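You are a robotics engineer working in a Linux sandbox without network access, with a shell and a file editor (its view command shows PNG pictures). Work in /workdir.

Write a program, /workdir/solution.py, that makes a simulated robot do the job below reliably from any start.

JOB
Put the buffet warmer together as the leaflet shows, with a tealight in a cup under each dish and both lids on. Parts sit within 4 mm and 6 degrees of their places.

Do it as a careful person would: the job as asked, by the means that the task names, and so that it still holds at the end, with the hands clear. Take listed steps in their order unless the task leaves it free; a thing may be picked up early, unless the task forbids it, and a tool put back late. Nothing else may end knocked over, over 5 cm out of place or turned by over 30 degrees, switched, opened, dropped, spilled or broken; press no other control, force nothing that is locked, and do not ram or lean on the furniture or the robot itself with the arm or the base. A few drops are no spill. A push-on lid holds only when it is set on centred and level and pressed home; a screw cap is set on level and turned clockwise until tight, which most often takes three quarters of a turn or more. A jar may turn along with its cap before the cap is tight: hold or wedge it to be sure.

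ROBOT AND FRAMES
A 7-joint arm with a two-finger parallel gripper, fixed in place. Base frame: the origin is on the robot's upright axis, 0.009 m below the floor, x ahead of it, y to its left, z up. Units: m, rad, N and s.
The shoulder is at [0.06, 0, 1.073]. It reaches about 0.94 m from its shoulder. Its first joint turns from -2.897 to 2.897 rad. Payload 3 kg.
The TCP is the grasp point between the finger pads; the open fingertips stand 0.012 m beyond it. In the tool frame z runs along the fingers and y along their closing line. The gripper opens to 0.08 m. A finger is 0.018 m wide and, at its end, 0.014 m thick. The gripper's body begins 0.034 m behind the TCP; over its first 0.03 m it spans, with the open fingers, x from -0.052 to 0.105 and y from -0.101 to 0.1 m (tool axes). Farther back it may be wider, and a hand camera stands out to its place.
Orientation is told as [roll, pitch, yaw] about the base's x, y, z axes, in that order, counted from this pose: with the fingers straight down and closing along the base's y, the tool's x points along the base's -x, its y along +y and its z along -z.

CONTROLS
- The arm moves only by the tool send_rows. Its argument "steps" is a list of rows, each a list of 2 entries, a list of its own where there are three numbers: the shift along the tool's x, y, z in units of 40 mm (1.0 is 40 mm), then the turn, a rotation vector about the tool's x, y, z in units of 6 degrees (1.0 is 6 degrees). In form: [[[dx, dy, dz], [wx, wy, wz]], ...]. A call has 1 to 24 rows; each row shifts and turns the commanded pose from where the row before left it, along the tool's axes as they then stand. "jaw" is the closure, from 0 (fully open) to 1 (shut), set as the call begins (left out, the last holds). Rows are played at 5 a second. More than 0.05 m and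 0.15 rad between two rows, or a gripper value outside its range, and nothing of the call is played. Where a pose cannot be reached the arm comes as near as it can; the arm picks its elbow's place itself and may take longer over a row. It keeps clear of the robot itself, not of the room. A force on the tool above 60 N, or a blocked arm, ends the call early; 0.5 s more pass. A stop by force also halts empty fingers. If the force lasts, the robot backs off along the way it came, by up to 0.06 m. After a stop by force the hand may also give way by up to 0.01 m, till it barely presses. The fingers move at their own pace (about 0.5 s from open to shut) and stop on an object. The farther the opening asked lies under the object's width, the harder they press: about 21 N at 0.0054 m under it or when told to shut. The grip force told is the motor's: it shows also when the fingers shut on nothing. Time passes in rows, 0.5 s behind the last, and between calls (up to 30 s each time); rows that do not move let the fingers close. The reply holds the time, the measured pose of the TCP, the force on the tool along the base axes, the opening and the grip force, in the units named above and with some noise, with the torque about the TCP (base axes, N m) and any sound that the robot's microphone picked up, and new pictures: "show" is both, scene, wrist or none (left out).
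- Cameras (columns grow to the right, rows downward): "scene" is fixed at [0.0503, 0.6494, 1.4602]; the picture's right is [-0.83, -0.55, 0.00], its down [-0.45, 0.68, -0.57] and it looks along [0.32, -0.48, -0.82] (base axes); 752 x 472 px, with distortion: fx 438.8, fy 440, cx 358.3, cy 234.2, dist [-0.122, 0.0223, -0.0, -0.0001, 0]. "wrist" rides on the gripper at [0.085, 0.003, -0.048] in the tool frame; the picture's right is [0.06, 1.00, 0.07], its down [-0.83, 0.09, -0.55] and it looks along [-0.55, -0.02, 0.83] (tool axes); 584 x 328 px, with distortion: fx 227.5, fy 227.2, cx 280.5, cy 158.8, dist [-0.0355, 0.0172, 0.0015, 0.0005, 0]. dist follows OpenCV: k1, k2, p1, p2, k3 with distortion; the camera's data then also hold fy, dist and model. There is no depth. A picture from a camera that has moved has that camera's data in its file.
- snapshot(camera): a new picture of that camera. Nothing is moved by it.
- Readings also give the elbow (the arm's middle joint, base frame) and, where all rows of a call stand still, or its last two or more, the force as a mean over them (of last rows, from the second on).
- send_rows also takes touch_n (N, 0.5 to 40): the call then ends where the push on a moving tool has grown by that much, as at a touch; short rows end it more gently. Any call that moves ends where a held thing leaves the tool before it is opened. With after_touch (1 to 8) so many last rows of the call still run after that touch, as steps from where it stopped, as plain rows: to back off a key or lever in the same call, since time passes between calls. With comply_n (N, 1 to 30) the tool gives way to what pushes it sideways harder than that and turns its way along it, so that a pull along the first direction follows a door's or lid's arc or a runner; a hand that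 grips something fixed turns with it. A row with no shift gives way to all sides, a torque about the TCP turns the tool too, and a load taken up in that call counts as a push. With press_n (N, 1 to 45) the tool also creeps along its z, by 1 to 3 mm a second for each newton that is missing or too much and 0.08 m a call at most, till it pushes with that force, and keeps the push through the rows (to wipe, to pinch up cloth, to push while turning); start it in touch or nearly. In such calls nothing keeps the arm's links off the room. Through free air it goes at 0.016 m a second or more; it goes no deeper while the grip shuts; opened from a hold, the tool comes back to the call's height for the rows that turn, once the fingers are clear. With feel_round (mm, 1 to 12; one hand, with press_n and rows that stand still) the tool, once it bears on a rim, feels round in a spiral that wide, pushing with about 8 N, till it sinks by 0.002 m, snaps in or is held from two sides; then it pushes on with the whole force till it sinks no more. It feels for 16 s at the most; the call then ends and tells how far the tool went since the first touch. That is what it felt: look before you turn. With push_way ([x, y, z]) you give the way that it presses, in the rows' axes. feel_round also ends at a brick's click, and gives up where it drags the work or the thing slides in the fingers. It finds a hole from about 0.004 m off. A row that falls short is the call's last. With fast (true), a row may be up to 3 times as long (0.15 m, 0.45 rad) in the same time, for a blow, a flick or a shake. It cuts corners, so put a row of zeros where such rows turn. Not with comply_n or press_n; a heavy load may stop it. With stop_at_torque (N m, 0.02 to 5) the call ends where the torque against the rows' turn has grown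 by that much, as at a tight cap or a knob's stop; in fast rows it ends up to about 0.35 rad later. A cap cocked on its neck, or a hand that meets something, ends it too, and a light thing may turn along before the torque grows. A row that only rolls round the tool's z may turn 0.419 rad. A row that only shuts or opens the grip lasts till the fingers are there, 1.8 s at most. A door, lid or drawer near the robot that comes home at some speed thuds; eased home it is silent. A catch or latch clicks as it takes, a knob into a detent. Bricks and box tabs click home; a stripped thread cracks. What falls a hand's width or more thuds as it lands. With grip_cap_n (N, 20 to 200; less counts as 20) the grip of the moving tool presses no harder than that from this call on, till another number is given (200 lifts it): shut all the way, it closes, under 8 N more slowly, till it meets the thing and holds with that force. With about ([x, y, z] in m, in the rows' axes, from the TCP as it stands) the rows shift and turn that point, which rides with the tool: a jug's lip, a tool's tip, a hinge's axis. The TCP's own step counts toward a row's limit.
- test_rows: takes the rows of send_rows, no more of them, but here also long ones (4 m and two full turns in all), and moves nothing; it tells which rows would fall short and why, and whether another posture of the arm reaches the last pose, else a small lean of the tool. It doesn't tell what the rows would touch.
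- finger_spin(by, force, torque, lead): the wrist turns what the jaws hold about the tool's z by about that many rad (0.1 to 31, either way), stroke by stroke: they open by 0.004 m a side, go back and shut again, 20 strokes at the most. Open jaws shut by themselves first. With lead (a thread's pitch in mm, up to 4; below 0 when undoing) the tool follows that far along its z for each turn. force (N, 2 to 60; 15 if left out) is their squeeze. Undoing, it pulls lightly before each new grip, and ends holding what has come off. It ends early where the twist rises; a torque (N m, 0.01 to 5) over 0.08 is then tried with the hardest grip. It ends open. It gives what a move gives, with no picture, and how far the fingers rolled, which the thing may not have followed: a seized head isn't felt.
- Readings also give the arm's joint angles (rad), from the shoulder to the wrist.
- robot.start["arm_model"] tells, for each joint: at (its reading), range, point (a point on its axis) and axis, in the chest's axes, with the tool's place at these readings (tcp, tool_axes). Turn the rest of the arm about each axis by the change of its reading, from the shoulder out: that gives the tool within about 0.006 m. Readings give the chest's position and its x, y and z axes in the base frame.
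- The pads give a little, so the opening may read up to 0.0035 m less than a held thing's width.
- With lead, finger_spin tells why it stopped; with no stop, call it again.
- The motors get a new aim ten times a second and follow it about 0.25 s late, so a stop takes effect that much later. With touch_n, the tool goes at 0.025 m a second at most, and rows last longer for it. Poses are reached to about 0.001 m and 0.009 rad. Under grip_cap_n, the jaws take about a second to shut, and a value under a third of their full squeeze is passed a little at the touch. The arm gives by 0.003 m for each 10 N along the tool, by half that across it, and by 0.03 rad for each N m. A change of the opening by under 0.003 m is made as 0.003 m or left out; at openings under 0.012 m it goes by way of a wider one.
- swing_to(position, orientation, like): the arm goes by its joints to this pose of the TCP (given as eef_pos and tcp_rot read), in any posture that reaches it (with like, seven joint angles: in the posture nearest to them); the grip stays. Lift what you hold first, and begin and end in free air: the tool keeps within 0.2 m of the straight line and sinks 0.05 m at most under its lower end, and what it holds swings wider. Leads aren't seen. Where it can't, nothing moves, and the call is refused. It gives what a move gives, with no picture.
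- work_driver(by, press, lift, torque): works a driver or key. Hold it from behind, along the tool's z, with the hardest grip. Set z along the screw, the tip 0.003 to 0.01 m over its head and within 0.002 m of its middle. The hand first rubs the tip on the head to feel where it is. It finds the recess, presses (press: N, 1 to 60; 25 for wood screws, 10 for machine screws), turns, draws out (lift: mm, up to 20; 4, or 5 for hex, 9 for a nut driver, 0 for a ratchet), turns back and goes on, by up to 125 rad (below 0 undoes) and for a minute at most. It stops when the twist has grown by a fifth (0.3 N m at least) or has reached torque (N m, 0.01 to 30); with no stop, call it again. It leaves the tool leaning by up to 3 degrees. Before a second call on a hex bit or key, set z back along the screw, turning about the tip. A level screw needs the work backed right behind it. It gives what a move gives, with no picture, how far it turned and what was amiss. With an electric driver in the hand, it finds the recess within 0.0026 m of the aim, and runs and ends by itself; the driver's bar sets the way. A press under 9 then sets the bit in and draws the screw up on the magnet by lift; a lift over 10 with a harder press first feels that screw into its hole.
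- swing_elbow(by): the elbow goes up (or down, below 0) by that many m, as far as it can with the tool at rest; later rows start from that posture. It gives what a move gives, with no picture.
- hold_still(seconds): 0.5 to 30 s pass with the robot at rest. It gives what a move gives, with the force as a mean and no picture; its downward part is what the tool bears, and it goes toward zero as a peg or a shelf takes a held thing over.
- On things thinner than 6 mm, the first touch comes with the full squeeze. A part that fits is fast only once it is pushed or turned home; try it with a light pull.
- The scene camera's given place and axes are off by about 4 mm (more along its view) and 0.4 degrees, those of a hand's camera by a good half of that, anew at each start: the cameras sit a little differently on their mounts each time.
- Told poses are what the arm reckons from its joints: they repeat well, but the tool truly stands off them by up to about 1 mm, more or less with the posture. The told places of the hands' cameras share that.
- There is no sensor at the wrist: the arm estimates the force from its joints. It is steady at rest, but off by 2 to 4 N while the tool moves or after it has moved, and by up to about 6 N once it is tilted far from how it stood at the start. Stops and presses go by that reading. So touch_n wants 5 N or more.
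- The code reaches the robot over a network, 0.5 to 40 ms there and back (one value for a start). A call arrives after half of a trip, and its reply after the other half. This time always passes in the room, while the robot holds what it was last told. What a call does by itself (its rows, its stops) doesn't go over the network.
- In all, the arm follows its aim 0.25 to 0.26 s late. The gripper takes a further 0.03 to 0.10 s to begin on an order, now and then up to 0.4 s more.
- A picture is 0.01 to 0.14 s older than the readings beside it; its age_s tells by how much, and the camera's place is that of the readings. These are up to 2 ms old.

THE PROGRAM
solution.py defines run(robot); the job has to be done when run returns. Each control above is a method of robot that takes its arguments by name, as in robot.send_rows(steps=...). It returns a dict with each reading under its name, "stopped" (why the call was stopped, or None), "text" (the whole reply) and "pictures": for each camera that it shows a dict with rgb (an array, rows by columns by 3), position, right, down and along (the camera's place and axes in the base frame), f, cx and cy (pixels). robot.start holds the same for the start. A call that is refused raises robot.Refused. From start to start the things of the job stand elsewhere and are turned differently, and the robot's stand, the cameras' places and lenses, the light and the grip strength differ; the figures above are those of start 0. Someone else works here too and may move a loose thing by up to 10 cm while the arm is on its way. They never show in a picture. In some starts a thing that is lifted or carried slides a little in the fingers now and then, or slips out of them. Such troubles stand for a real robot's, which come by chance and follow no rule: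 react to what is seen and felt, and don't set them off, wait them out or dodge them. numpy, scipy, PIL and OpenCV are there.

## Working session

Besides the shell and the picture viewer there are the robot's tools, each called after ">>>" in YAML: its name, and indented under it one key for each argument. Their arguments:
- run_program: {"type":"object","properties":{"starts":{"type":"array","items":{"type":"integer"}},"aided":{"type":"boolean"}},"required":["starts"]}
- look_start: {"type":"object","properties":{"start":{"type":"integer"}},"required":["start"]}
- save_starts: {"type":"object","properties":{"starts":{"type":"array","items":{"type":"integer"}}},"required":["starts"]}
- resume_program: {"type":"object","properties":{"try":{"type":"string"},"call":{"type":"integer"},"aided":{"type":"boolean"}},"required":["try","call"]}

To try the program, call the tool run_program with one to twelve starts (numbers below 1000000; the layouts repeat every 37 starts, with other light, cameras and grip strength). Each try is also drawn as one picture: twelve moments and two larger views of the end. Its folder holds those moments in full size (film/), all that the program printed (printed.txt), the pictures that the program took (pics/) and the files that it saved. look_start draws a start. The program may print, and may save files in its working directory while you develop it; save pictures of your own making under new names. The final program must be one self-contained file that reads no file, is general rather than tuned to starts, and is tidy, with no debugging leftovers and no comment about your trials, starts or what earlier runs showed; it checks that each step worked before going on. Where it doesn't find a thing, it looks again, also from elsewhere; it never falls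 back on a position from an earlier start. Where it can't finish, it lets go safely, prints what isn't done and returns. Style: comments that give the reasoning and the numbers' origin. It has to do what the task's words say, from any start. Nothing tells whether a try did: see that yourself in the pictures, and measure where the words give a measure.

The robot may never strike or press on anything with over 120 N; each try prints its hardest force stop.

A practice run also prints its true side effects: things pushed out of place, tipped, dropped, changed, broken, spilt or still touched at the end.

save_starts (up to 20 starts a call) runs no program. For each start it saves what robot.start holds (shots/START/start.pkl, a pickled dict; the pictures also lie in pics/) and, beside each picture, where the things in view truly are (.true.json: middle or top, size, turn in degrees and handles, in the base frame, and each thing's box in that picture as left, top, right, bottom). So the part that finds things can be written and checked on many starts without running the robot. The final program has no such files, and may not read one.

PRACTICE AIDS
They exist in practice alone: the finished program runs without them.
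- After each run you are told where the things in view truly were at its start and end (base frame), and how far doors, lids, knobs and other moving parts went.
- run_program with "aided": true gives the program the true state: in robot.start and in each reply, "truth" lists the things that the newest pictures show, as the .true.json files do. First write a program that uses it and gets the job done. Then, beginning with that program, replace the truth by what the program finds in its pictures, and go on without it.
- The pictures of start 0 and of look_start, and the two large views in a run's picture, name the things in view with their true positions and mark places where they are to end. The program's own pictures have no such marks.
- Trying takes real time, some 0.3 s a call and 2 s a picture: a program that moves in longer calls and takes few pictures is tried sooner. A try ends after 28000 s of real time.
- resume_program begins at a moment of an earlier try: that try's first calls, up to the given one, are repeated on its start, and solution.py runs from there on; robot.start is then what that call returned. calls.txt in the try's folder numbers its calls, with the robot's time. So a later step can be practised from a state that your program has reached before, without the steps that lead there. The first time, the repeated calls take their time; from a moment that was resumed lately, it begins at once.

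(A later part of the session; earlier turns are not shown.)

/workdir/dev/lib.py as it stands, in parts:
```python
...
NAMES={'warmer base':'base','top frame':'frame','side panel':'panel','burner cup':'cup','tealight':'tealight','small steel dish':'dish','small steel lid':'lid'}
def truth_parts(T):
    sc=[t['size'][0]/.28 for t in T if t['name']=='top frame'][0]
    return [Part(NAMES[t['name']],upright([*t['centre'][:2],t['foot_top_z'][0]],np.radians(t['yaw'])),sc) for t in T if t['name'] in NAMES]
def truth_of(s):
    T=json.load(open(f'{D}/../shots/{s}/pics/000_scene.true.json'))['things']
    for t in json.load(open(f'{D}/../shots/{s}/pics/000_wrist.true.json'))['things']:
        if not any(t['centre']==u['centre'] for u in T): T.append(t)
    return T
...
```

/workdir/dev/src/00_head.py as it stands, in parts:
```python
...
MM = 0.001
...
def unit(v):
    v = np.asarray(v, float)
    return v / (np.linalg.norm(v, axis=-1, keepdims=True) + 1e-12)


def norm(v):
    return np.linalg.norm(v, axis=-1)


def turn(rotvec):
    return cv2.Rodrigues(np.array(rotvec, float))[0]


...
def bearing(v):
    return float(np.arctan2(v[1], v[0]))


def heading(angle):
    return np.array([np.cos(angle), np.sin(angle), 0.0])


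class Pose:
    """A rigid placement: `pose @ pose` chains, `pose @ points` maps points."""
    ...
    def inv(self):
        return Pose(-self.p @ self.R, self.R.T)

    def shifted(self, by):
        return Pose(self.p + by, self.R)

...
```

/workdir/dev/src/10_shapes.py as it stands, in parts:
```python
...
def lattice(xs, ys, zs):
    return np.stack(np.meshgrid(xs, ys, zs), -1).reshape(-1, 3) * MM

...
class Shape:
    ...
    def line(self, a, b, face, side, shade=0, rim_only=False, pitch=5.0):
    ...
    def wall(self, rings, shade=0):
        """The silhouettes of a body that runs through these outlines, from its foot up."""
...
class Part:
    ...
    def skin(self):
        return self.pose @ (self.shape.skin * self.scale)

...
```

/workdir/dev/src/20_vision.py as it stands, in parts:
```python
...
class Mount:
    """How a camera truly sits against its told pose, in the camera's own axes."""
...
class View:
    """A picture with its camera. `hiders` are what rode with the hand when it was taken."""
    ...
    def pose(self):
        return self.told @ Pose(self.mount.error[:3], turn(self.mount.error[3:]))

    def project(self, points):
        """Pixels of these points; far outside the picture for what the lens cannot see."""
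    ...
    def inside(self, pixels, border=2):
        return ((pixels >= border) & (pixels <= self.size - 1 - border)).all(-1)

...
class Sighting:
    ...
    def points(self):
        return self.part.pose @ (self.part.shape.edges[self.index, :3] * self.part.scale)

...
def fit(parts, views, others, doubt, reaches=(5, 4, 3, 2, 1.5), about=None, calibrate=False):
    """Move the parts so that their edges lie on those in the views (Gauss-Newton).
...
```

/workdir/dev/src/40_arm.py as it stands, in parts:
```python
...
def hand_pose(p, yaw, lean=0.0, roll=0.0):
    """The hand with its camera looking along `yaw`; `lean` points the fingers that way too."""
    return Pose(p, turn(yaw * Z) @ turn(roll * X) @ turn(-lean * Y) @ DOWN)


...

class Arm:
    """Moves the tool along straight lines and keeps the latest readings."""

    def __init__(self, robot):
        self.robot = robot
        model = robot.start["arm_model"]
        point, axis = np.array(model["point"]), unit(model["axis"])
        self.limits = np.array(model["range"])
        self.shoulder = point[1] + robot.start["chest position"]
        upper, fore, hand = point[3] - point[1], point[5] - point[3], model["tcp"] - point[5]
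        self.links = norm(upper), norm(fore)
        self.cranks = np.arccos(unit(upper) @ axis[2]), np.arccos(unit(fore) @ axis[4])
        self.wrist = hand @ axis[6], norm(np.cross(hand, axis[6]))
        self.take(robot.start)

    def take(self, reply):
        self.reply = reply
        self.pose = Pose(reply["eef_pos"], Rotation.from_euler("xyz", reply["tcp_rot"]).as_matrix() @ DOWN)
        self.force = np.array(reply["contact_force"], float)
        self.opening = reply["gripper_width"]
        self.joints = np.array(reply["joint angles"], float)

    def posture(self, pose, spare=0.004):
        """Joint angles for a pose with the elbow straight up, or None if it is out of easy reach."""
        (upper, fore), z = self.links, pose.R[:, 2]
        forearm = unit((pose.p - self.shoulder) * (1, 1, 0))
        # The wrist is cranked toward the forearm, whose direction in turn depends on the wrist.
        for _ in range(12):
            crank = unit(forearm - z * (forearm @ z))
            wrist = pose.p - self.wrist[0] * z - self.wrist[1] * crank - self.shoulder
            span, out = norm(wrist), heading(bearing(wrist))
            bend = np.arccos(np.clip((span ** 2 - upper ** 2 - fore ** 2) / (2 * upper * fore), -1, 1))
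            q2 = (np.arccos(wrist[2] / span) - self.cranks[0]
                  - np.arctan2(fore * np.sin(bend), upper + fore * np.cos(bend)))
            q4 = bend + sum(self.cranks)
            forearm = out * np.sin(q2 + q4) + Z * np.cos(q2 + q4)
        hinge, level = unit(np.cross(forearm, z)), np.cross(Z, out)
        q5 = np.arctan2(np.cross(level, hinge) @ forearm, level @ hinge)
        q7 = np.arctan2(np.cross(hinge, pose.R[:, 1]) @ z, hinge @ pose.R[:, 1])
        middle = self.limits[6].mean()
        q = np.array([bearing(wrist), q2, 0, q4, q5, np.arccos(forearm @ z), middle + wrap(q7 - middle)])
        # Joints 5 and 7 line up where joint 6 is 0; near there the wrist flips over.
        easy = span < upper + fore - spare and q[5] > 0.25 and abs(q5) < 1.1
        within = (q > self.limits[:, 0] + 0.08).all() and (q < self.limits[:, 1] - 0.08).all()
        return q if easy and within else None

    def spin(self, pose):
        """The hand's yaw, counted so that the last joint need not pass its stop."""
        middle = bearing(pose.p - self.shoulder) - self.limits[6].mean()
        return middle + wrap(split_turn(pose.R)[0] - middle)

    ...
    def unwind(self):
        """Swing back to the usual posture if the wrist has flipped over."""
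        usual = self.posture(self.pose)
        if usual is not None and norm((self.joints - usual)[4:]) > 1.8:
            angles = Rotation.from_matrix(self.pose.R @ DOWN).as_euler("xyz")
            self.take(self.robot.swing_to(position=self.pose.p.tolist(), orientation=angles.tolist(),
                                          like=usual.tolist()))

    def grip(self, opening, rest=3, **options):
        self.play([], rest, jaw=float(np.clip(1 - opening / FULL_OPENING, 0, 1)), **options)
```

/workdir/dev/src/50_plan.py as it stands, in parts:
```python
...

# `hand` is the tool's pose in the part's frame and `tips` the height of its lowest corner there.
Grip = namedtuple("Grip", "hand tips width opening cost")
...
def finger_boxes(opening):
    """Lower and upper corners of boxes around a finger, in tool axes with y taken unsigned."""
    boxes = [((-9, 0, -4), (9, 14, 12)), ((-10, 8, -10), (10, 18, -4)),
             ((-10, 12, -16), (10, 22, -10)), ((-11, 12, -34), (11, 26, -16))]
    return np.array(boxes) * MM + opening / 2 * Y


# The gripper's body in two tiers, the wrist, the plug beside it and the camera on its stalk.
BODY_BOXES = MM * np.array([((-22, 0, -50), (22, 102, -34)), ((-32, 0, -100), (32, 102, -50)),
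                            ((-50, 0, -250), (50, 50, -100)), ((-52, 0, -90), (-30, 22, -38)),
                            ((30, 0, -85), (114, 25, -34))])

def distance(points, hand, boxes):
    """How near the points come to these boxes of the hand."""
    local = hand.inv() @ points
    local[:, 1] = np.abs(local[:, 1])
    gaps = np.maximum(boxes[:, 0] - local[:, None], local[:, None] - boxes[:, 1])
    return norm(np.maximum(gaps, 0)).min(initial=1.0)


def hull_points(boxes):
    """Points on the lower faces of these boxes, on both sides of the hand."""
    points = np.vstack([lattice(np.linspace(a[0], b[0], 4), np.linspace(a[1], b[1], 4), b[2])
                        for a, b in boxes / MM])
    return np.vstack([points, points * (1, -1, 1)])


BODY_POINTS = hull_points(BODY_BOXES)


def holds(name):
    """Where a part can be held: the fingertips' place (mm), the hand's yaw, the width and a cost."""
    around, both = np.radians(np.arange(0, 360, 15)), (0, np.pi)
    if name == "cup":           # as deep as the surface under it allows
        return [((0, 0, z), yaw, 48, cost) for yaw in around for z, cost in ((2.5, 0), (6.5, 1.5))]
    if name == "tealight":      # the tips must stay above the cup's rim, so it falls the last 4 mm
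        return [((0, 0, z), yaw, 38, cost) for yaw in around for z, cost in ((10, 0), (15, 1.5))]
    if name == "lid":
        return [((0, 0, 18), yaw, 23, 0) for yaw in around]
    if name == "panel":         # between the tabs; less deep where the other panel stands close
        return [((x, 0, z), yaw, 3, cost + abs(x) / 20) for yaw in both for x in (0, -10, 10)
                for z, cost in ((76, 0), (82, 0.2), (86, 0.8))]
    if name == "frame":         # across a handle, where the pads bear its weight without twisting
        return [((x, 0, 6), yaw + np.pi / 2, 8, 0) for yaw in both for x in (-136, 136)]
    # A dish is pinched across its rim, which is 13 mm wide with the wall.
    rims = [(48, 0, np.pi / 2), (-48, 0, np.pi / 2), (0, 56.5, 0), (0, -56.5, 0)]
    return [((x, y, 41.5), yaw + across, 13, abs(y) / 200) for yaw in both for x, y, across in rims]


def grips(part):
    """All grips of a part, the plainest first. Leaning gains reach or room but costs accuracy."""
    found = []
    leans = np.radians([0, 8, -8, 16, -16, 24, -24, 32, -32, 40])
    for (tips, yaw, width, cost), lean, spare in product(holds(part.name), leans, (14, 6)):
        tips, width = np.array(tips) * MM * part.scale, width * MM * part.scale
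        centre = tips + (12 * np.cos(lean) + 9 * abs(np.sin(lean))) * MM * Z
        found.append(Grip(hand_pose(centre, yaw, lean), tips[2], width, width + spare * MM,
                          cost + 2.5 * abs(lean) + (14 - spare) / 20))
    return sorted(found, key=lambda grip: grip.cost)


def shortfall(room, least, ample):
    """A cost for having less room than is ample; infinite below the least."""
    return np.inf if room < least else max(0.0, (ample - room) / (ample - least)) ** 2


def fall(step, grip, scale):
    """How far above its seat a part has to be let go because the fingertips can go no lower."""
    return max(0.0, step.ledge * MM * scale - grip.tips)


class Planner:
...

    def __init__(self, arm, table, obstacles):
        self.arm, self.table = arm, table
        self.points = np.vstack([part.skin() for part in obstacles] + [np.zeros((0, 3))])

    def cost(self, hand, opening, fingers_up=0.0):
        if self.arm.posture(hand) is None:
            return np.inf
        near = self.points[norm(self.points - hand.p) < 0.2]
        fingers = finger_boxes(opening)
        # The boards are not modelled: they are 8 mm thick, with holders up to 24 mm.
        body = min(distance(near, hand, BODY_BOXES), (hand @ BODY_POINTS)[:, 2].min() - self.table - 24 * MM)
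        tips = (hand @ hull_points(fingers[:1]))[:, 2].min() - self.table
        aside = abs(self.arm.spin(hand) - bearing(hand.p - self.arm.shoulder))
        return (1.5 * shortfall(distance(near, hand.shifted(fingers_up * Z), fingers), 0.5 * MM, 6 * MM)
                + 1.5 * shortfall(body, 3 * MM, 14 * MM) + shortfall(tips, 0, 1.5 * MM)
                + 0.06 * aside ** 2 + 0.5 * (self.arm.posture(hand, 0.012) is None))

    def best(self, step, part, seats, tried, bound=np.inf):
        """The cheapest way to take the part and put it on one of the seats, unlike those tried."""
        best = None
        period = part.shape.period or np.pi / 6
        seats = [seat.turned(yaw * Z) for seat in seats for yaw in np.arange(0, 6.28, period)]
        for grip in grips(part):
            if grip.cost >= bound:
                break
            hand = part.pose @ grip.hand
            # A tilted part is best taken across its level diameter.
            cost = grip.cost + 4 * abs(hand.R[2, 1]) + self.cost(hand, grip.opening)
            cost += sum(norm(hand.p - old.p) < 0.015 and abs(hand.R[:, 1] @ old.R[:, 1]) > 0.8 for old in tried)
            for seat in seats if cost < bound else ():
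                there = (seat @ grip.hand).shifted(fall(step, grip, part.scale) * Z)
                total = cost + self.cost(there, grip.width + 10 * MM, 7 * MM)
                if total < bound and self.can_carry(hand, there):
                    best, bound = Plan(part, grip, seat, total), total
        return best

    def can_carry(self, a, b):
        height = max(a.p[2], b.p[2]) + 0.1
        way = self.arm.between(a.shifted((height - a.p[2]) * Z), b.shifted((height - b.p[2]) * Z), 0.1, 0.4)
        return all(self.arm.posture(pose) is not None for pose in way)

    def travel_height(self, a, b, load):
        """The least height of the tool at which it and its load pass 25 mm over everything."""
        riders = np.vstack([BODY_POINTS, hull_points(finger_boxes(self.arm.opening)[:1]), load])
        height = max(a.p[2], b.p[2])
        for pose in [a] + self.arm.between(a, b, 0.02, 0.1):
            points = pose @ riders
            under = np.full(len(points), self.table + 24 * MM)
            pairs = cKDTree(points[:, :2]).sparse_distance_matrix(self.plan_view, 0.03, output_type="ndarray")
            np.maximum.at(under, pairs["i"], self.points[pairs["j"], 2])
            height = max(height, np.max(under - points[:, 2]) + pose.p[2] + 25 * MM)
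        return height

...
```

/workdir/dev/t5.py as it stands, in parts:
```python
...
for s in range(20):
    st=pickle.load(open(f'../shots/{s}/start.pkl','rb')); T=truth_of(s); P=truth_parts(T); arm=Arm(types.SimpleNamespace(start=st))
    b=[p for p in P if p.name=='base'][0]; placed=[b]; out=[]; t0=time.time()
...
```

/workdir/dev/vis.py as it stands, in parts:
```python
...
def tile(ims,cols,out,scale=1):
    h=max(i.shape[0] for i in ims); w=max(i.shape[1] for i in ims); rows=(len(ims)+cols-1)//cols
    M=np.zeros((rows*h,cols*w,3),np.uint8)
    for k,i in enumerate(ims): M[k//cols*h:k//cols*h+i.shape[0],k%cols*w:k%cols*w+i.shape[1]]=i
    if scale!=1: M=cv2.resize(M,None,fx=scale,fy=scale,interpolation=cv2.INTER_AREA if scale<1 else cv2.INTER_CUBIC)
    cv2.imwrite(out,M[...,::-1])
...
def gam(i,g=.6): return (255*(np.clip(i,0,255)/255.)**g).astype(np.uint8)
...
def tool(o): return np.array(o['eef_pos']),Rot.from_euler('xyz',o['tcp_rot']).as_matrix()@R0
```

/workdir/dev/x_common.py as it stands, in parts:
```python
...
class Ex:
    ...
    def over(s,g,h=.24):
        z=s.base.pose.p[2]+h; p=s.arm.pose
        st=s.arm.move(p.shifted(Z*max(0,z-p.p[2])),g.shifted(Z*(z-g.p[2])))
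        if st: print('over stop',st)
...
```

View /workdir/view/a.png

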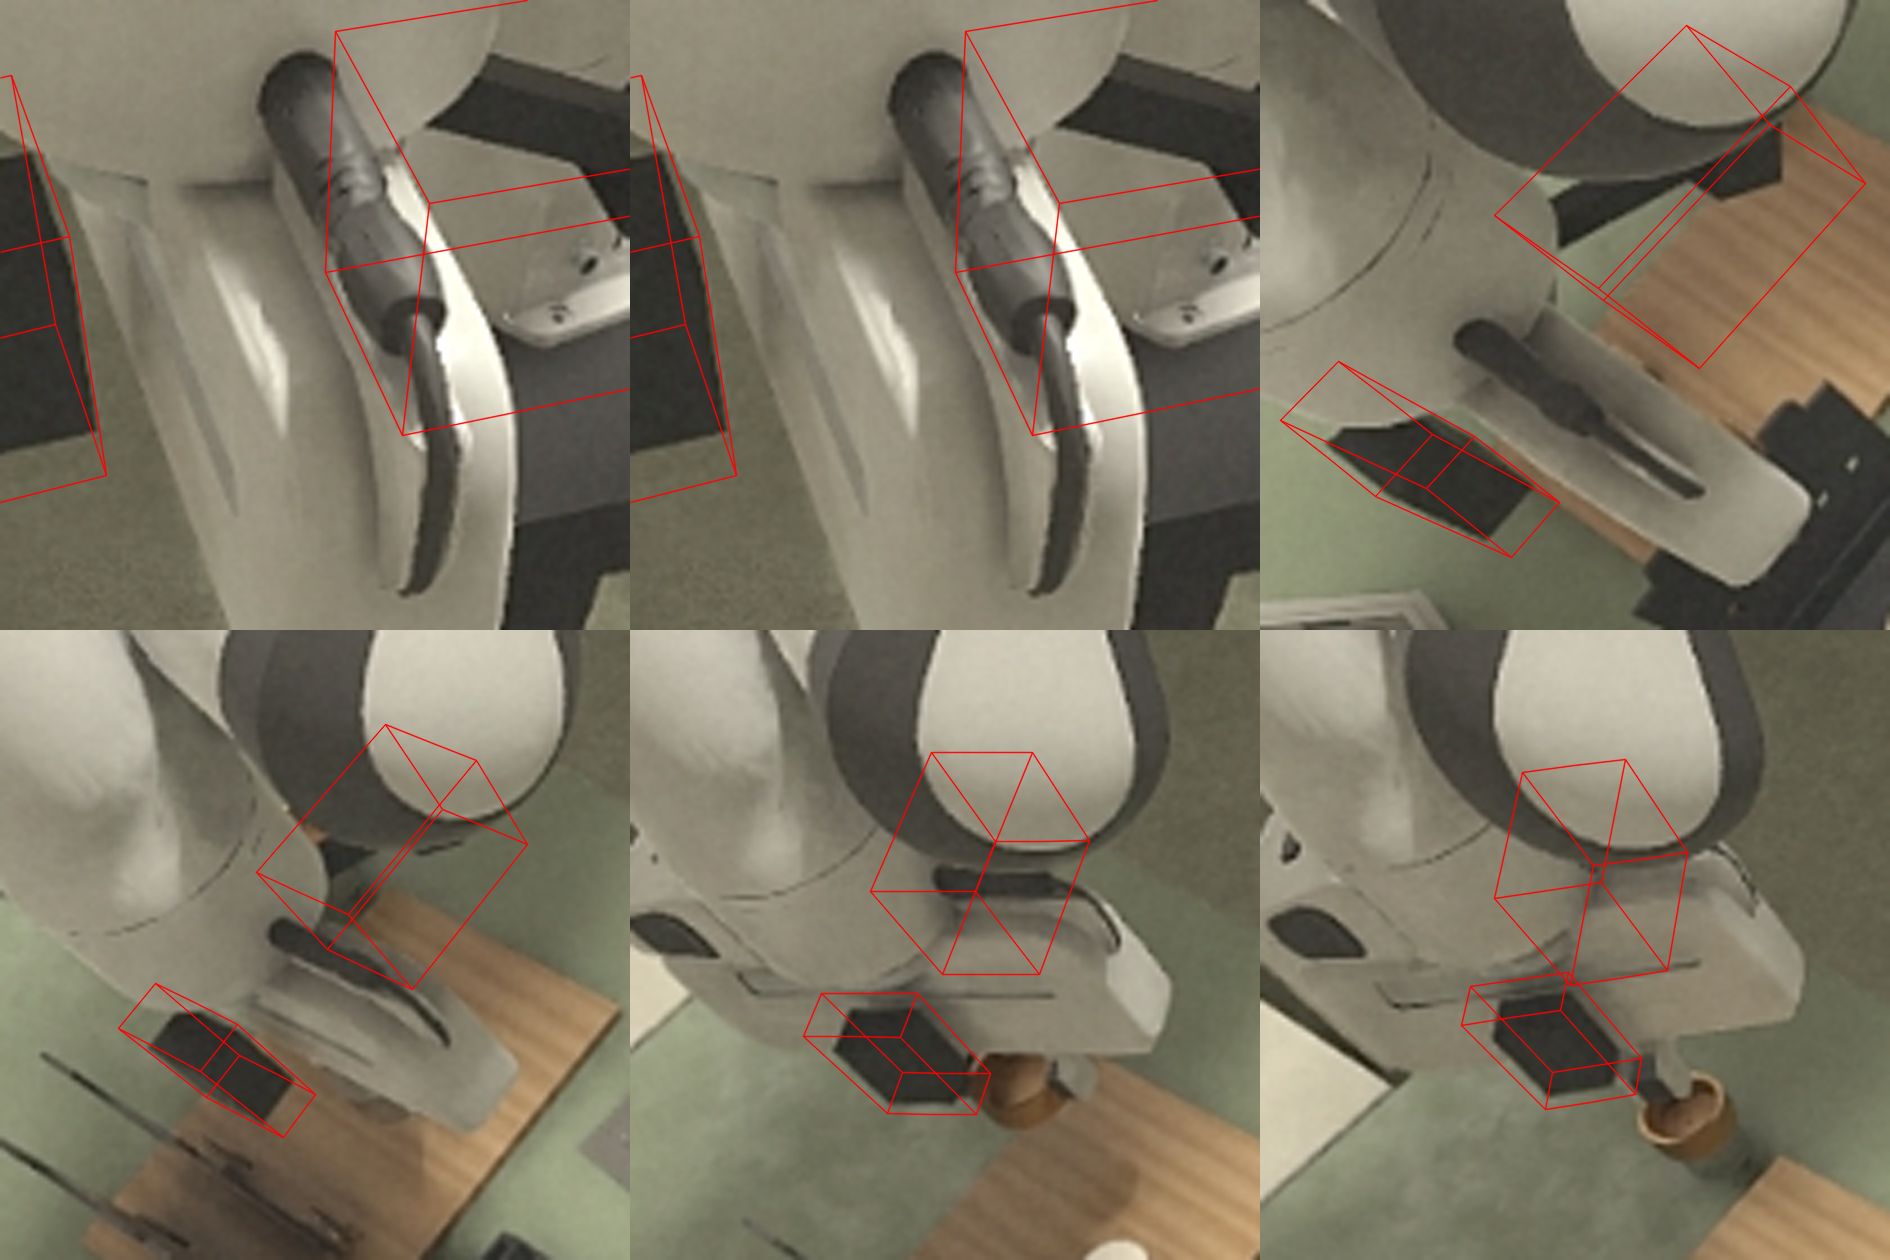

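```bash
cd /workdir/dev; cat > t2.py <<'E'
from lib import *
ims=[]
def boxes(im,v,T,B,k,x0,y0,col):
    for a,b in B:
            c=np.array(list(product(*zip(a,b)))); px=(v.project(T@c)-[x0,y0]+.5)*k
            for i in range(8):
                for j in (1,2,4):
                    if i&j==0: cv2.line(im,tuple(px[i].astype(int)),tuple(px[i+j].astype(int)),col,1,cv2.LINE_AA)
for s in range(20):
    o=pickle.load(open(f'../shots/{s}/start.pkl','rb'))
    P=truth_parts(truth_of(s)); m=Mount(.005,.007); v=View(o['pictures']['scene'],m); fit(P,[v],P,[.0003]*3+[.002]*3,calibrate=True)
    T=Pose(*tool(o)); c=v.project(T@[0.02,0,-.06]); d=T.R.T@unit(v.pose.p-T.p)
    if not v.inside(c,20): continue
    x0,y0=np.clip((c-70).astype(int),0,v.size-140); im=cv2.resize(gam(v.rgb[y0:y0+140,x0:x0+140],.6),None,fx=4.5,fy=4.5,interpolation=cv2.INTER_CUBIC)
    boxes(im,v,T,MM*np.array([((-52,-16,-85),(-32,16,-45))]),4.5,x0,y0,(255,0,0))
    boxes(im,v,View(o['pictures']['wrist'],m).told,MM*np.array([((-15,-12,-22),(15,12,0))]),4.5,x0,y0,(255,0,0)); ims.append((abs(d[1])-abs(d[2]),im)); 
ims.sort(key=lambda a:-a[0]); print([round(a[0],2) for a in ims])
tile([a[1] for a in ims[:6]],3,'../view/a.png',.8)
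E
python3 t2.py
```

```text
[np.float64(0.55), np.float64(0.51), np.float64(0.47), np.float64(0.36), np.float64(0.35), np.float64(0.28), np.float64(0.25), np.float64(0.16), np.float64(0.04), np.float64(-0.04), np.float64(-0.06), np.float64(-0.13), np.float64(-0.38), np.float64(-0.54), np.float64(-0.65), np.float64(-0.66), np.float64(-0.78)]
```

View /workdir/view/a.png

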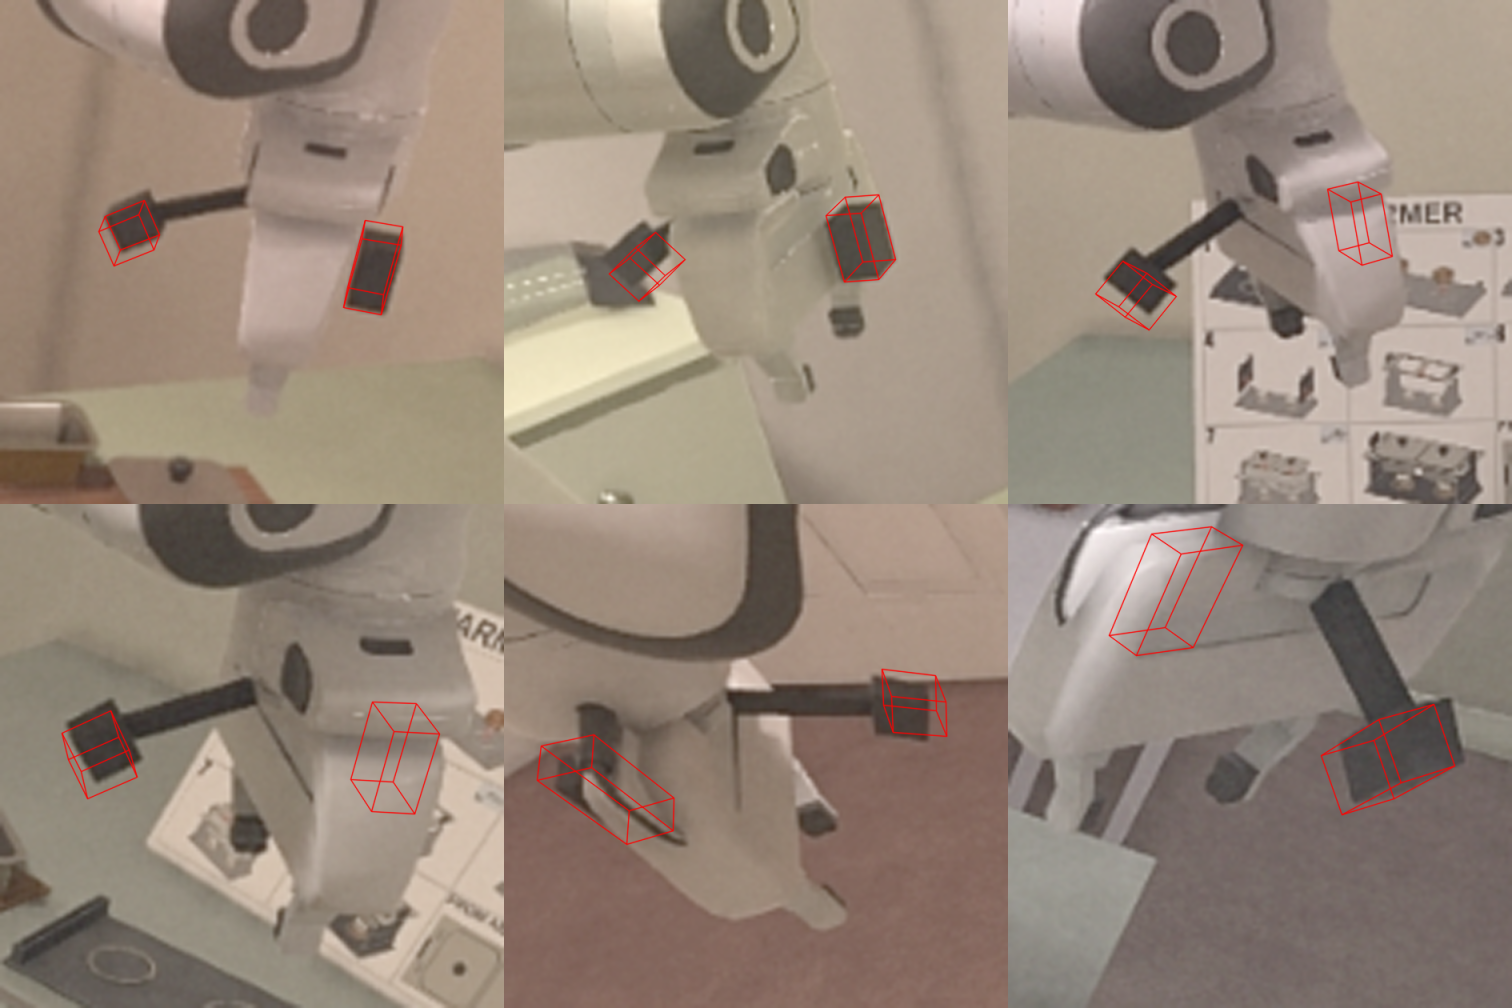

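```bash
cd /workdir/dev; python3 - <<'E'
s=open('src/50_plan.py').read()
a=s.index("# The gripper's body in two"); b=s.index("def distance")
s=s[:a]+'''def body_boxes(camera):
    """The gripper's body in three tiers, the wrist, the block on its back, the stalk and the camera."""
    fixed = [((-21, 0, -50), (21, 102, -34)), ((-26, 0, -70), (26, 102, -50)),
             ((-32, 0, -105), (32, 102, -70)), ((-46, 0, -250), (46, 46, -102)),
             ((-52, 0, -84), (-30, 16, -44)), ((30, 0, -95), (80, 10, -62))]
    housing = np.array([((-10, 0, -30), (12, 21, 4)), ((12, 0, -30), (23, 21, -5))])
    return np.vstack([np.array(fixed) * MM, housing * MM + camera * (1, 0, 1)])


'''+s[b:]
s=s.replace("BODY_POINTS = hull_points(BODY_BOXES)\n","TIP_POINTS = lattice((-9, 9), (0, 14), 12)\n")
s=s.replace('''TIP_POINTS = lattice((-9, 9), (0, 14), 12)
''','''def tip_points(opening):
    reach = opening / 2 + 14 * MM
    return np.array(list(product((-9 * MM, 9 * MM), (-reach, 0, reach), (12 * MM,))))
''')
a=s.index("def holds"); b=s.index("def shortfall")
s=s[:a]+'''def holds(name):
    """Where a part can be held: the fingertips' place (mm), the hand's yaw, the width and a cost."""
    around, both = np.radians(np.arange(0, 360, 10)), (0, np.pi)

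    def across(width, *depths):
        # The pads are 18 mm wide, so they still cover the diameter from 6 mm off it.
        return [(off * heading(yaw) + z * Z, yaw, width, cost + abs(off) / 12)
                for yaw, off, (z, cost) in product(around, (0, -6, 6), depths)]

    if name == "cup":           # as deep as the surface under it allows, or else by its wall
        walls = [(22.5 * heading(yaw + side + np.pi / 2) + 5 * Z, yaw, 4.5, 0.7) for yaw in around for side in both]
        return across(48, (2.5, 0)) + walls
    if name == "tealight":      # the tips must stay above the cup's rim, so it falls the last 4 mm
        return across(38, (10, 0), (15, 1.5))
    if name == "lid":
        return [((0, 0, 18), yaw, 23, 0) for yaw in around]
    if name == "panel":         # between the tabs; less deep where the other panel stands close
        return [((x, 0, z), yaw, 3, cost + abs(x) / 20) for yaw in both for x in (0, -10, 10)
                for z, cost in ((76, 0), (82, 0.2), (86, 0.8))]
    if name == "frame":         # across a handle, where the pads bear its weight without twisting
        return [((x, 0, 6), yaw + np.pi / 2, 8, 0) for yaw in both for x in (-136, 136)]
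    # A dish is pinched across its rim, which is 13 mm wide with the wall.
    rims = [(48, 0, np.pi / 2), (-48, 0, np.pi / 2), (0, 56.5, 0), (0, -56.5, 0)]
    return [((x, y, 41.5), yaw + along, 13, abs(y) / 200) for yaw in both for x, y, along in rims]


def grips(part):
    """All grips of a part, the plainest first. Leaning gains reach or room but costs accuracy."""
    options = [(cost + 2.5 * abs(lean) + (14 - spare) / 20, tips, yaw, width, lean, spare)
               for (tips, yaw, width, cost), lean, spare
               in product(holds(part.name), np.radians(np.arange(-40, 41, 5)), (14, 6))]
    for cost, tips, yaw, width, lean, spare in sorted(options, key=lambda option: option[0]):
        tips, width = np.array(tips) * MM * part.scale, width * MM * part.scale
        centre = tips + (12 * np.cos(lean) + 9 * abs(np.sin(lean))) * MM * Z
        yield Grip(hand_pose(centre, yaw, lean), tips[2], width, width + spare * MM, cost)


'''+s[b:]
a=s.index("    def __init__(self, arm, table"); b=s.index("    def best(")
s=s[:a]+'''    def __init__(self, arm, table, obstacles):
        self.arm, self.table = arm, table
        self.points = np.vstack([part.skin() for part in obstacles] + [np.zeros((0, 3))])
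        self.body = body_boxes(arm.camera)
        self.hull = hull_points(self.body)

    def cost(self, hand, opening, bound, fingers_up=0.0):
        """How tight and awkward a pose of the hand is. The count is given up at the bound."""
        near = self.points[norm(self.points - hand.p) < 0.17]
        terms = (
            lambda: 0.06 * (self.arm.spin(hand) - bearing(hand.p - self.arm.shoulder)) ** 2,
            lambda: shortfall((hand @ tip_points(opening))[:, 2].min() - self.table, 0, 1.5 * MM),
            lambda: shortfall((hand @ self.hull)[:, 2].min() - self.table - BOARD, 5 * MM, 25 * MM),
            lambda: 2 * shortfall(distance(near, hand, self.body), 2 * MM, 12 * MM),
            lambda: 1.5 * shortfall(distance(near, hand.shifted(fingers_up * Z), finger_boxes(opening)),
                                    0.5 * MM, 6 * MM),
            lambda: self.arm.strain(hand))
        total = 0.0
        for term in terms:
            total += term()
            if total >= bound:
                return np.inf
        return total

'''+s[b:]
s=s.replace('''            cost = grip.cost + 4 * abs(hand.R[2, 1]) + self.cost(hand, grip.opening)
''','''            cost = grip.cost + 2 * abs(hand.R[2, 1])
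''').replace('''            for seat in seats if cost''','''            cost += self.cost(hand, grip.opening, bound - cost)
            for seat in seats if cost''').replace("self.cost(there, grip.width + 10 * MM, 7 * MM)","self.cost(there, grip.width + 10 * MM, bound - cost, 7 * MM)")
s=s.replace("return all(self.arm.posture(pose) is not None for pose in way)","return all(self.arm.strain(pose) < np.inf for pose in way)")
s=s.replace("np.vstack([BODY_POINTS, hull_points(finger_boxes(self.arm.opening)[:1]), load])","np.vstack([self.hull, tip_points(self.arm.opening), load])").replace("self.table + 24 * MM","self.table + HOLDERS")
a=s.index("def shortfall"); b=s.index("def fall(")
short=s[a:b]; s=s[:a]+s[b:]
s=s.replace("# `hand` is the tool's","""# The boards that the parts come on are not modelled, only how high they and their holders are.
BOARD, HOLDERS = 8 * MM, 24 * MM

# `hand` is the tool's""")
open('src/50_plan.py','w').write(s)

s=open('src/40_arm.py').read()
s=s.replace("class Arm:",short+"class Arm:")
s=s.replace('''        self.take(robot.start)
''','''        self.take(robot.start)
        self.camera = self.pose.inv() @ robot.start["pictures"]["wrist"]["position"]
''')
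s=s.replace('''    def posture(self, pose, spare=0.004):
        """Joint angles for a pose with the elbow straight up, or None if it is out of easy reach."""''','''    def posture(self, pose):
        """Joint angles for a pose, with the elbow straight up, and how much reach is left."""''')
a=s.index("        # Joints 5 and 7"); b=s.index("    def spin")
s=s[:a]+'''        return q, upper + fore - span

    def strain(self, pose):
        """A cost for poses near the arm's limits; infinite for those beyond them."""
        q, spare = self.posture(pose)
        to_stop = np.minimum(q - self.limits[:, 0], self.limits[:, 1] - q).min()
        # Joints 5 and 7 line up where joint 6 is 0; near there the wrist may flip over.
        return (shortfall(spare, 2 * MM, 14 * MM) + shortfall(to_stop, 0.08, 0.3)
                + shortfall(q[5], 0.15, 0.35) + shortfall(1.5 - abs(q[4]), 0, 0.6))

'''+s[b:]
s=s.replace('''        usual = self.posture(self.pose)
        if usual is not None and norm(''','''        usual = self.posture(self.pose)[0]
        if self.strain(self.pose) < np.inf and norm(''').replace("for _ in range(12):","for _ in range(8):")
open('src/40_arm.py','w').write(s)
E
cat >> lib.py <<'E'
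def tilted(T,P):
    B=[t for t in T if t['name']=='slotted board']
    for t,p in zip([t for t in T if t['name'] in NAMES],P):
        if t['tilt']>8 and p.name in('cup','tealight'):
            c=np.mean([q.pose.p for q in P if q.name=='panel'],0); b=[q for q in P if q.name=='base'][0]
            d=b.pose.R[:,0]*np.sign((p.pose.p-c)@b.pose.R[:,0]); R=turn(np.cross(Z,d)*np.radians(t['tilt']))
            p.pose=Pose(t['centre']-R@Z*t['size'][2]/2,R)
    return P
E
sed -i 's/P=truth_parts(T); arm/P=tilted(T,truth_parts(T)); arm/' t5.py; python3 t5.py
```

```text
0 1s c0.0/0 c0.0/0 t0.2/5 t0.3/5 p1.8/0 p0.8/10 f0.0/0 d0.1/0 d0.3/5 l0.0/0 l0.0/0
1 1s c0.0/0 c0.0/0 t0.0/0 t0.2/5 p1.1/0 p0.1/0 f0.0/0 d0.0/0 d0.5/0 l0.0/0 l0.0/0
2 2s c0.0/0 c0.4/5 t0.0/0 t1.0/20 p0.0/0 p0.1/0 f0.1/0 d0.0/0 d0.0/0 l0.0/0 l0.0/0
3 1s c0.0/0 c0.1/0 t0.0/0 t0.1/0 p0.0/0 p0.1/0 f0.0/0 d0.0/0 d0.4/0 l0.0/0 l0.0/0
4 4s c0.0/0 c1.1/5 t0.0/0 t1.5/30 p0.1/0 p0.1/0 f0.0/0 d0.0/0 d0.5/5 l0.0/0 l0.2/0
5 2s c0.0/0 c0.0/0 t0.0/0 t0.0/0 p0.0/0 p0.1/0 f0.0/0 d0.0/0 d0.3/-5 l0.0/0 l1.3/25
6 1s c0.0/0 c0.2/-5 t0.0/0 t0.3/0 p0.1/0 p0.1/0 f0.2/-5 d0.1/0 d0.2/0 l0.0/0 l0.1/0
7 1s c0.0/0 c0.0/0 t0.0/0 t0.2/0 p0.1/0 p0.1/0 f0.0/0 d0.1/0 d0.1/0 l0.0/0 l0.1/0
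8 1s c0.0/0 c0.0/0 t0.0/0 t0.0/0 p0.1/0 p0.1/0 f0.0/0 d0.1/0 d0.1/0 l0.0/0 l0.6/10(up1)
9 1s c0.0/0 c0.0/0 t0.0/0 t0.0/0 p0.1/0 p0.1/0 f0.0/0 d0.0/0 d0.1/0 l0.0/0 l0.2/5
10 7s c0.0/0 c1.7/20 t0.0/0 t1.7/-25 p0.0/0 p0.0/0 f0.2/0 d0.0/0 d0.1/0 l0.0/0 l0.0/0
11 3s c0.2/0 c0.2/0 t0.0/0 t1.5/20 p0.1/0 p0.1/0 f0.2/-5 d0.0/0 d0.1/0 l0.0/0 l0.0/0
12 1s c0.0/0 c0.0/0 t0.0/0 t0.2/0 p0.9/0 p0.1/0 f0.0/0 d0.0/0 d0.3/0 l0.0/0 l0.2/5
13 2s c0.0/0 c0.0/0 t0.0/0 t1.4/25 p0.1/0 p0.1/0 f0.0/0 d0.0/0 d0.5/10 l0.0/0 l0.0/0
14 1s c0.0/0 c0.0/0 t0.0/0 t0.1/0 p0.1/0 p0.1/0 f0.2/-5 d0.0/0 d0.1/0 l0.0/0 l0.5/10
15 1s c0.0/0 c0.0/0 t0.0/0 t0.0/0 p0.1/0 p0.1/0 f0.2/-5 d0.0/0 d0.1/0 l0.0/0 l0.1/0
16 5s c0.0/0 c0.0/0 t0.0/0 t3.0/-20 p0.7/0 p1.1/0 f0.0/0 d0.5/0 d2.4/35 l0.0/0 l0.0/0
17 1s c0.0/0 c0.1/0 t0.0/0 t0.7/-10 p0.0/0 p0.1/0 f0.0/0 d0.0/0 d1.0/0 l0.0/0 l0.1/0
18 2s c0.4/0 c0.9/20 t0.1/0 t0.2/0 p0.1/0 p0.1/0 f0.1/0 d0.0/0 d0.1/0 l0.0/0 l0.1/0
19 2s c0.1/0 c0.2/0 t0.1/0 t1.2/-15 p1.7/0 p0.1/0 f0.0/0 d0.0/0 d0.0/0 l0.0/0 l0.0/0
```

```bash
cd /workdir; df -h . | tail -1; du -sh runs/*; ls runs/008_start0/pics | head -8; ls runs/008_start0/pics | wc -l; python3 -c "
import json
for s in range(20):
    T=json.load(open(f'shots/{s}/pics/000_scene.true.json'))['things']+json.load(open(f'shots/{s}/pics/000_wrist.true.json'))['things']
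    print(s,{t['name']:t['size'] for t in T if t['name'] not in ('warmer base','top frame','side panel','burner cup','tealight','small steel dish','small steel lid')})
"
```

```text
/dev/vda        252G  1.8G   80G   3% /
748K	runs/002_start1
12M	runs/003_start6
5.5M	runs/004_start9
57M	runs/005_start9
16M	runs/006_start0
16M	runs/006_start10
15M	runs/006_start3
15M	runs/006_start4
16M	runs/006_start7
15M	runs/006_start8
68M	runs/007_start9
45M	runs/008_start0
45M	runs/008_start9
000_scene.json
000_scene.png
000_wrist.json
000_wrist.png
011_wrist.json
011_wrist.png
014_wrist.json
014_wrist.png
104
0 {}
1 {}
2 {'serving board': [0.291, 0.302, 0.008]}
3 {'slotted board': [0.169, 0.249, 0.024]}
4 {'serving board': [0.256, 0.266, 0.008]}
5 {'serving board': [0.286, 0.296, 0.007]}
6 {'serving board': [0.291, 0.302, 0.008]}
7 {}
8 {'slotted board': [0.157, 0.232, 0.022]}
9 {'serving board': [0.29, 0.301, 0.008]}
10 {'slotted board': [0.158, 0.232, 0.022]}
11 {'slotted board': [0.167, 0.246, 0.024]}
12 {'serving board': [0.273, 0.283, 0.008]}
13 {'slotted board': [0.159, 0.234, 0.023]}
14 {'slotted board': [0.165, 0.243, 0.023]}
15 {'slotted board': [0.16, 0.235, 0.023]}
16 {'serving board': [0.257, 0.266, 0.009]}
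17 {'serving board': [0.273, 0.283, 0.008]}
18 {'slotted board': [0.163, 0.24, 0.023]}
19 {}
```

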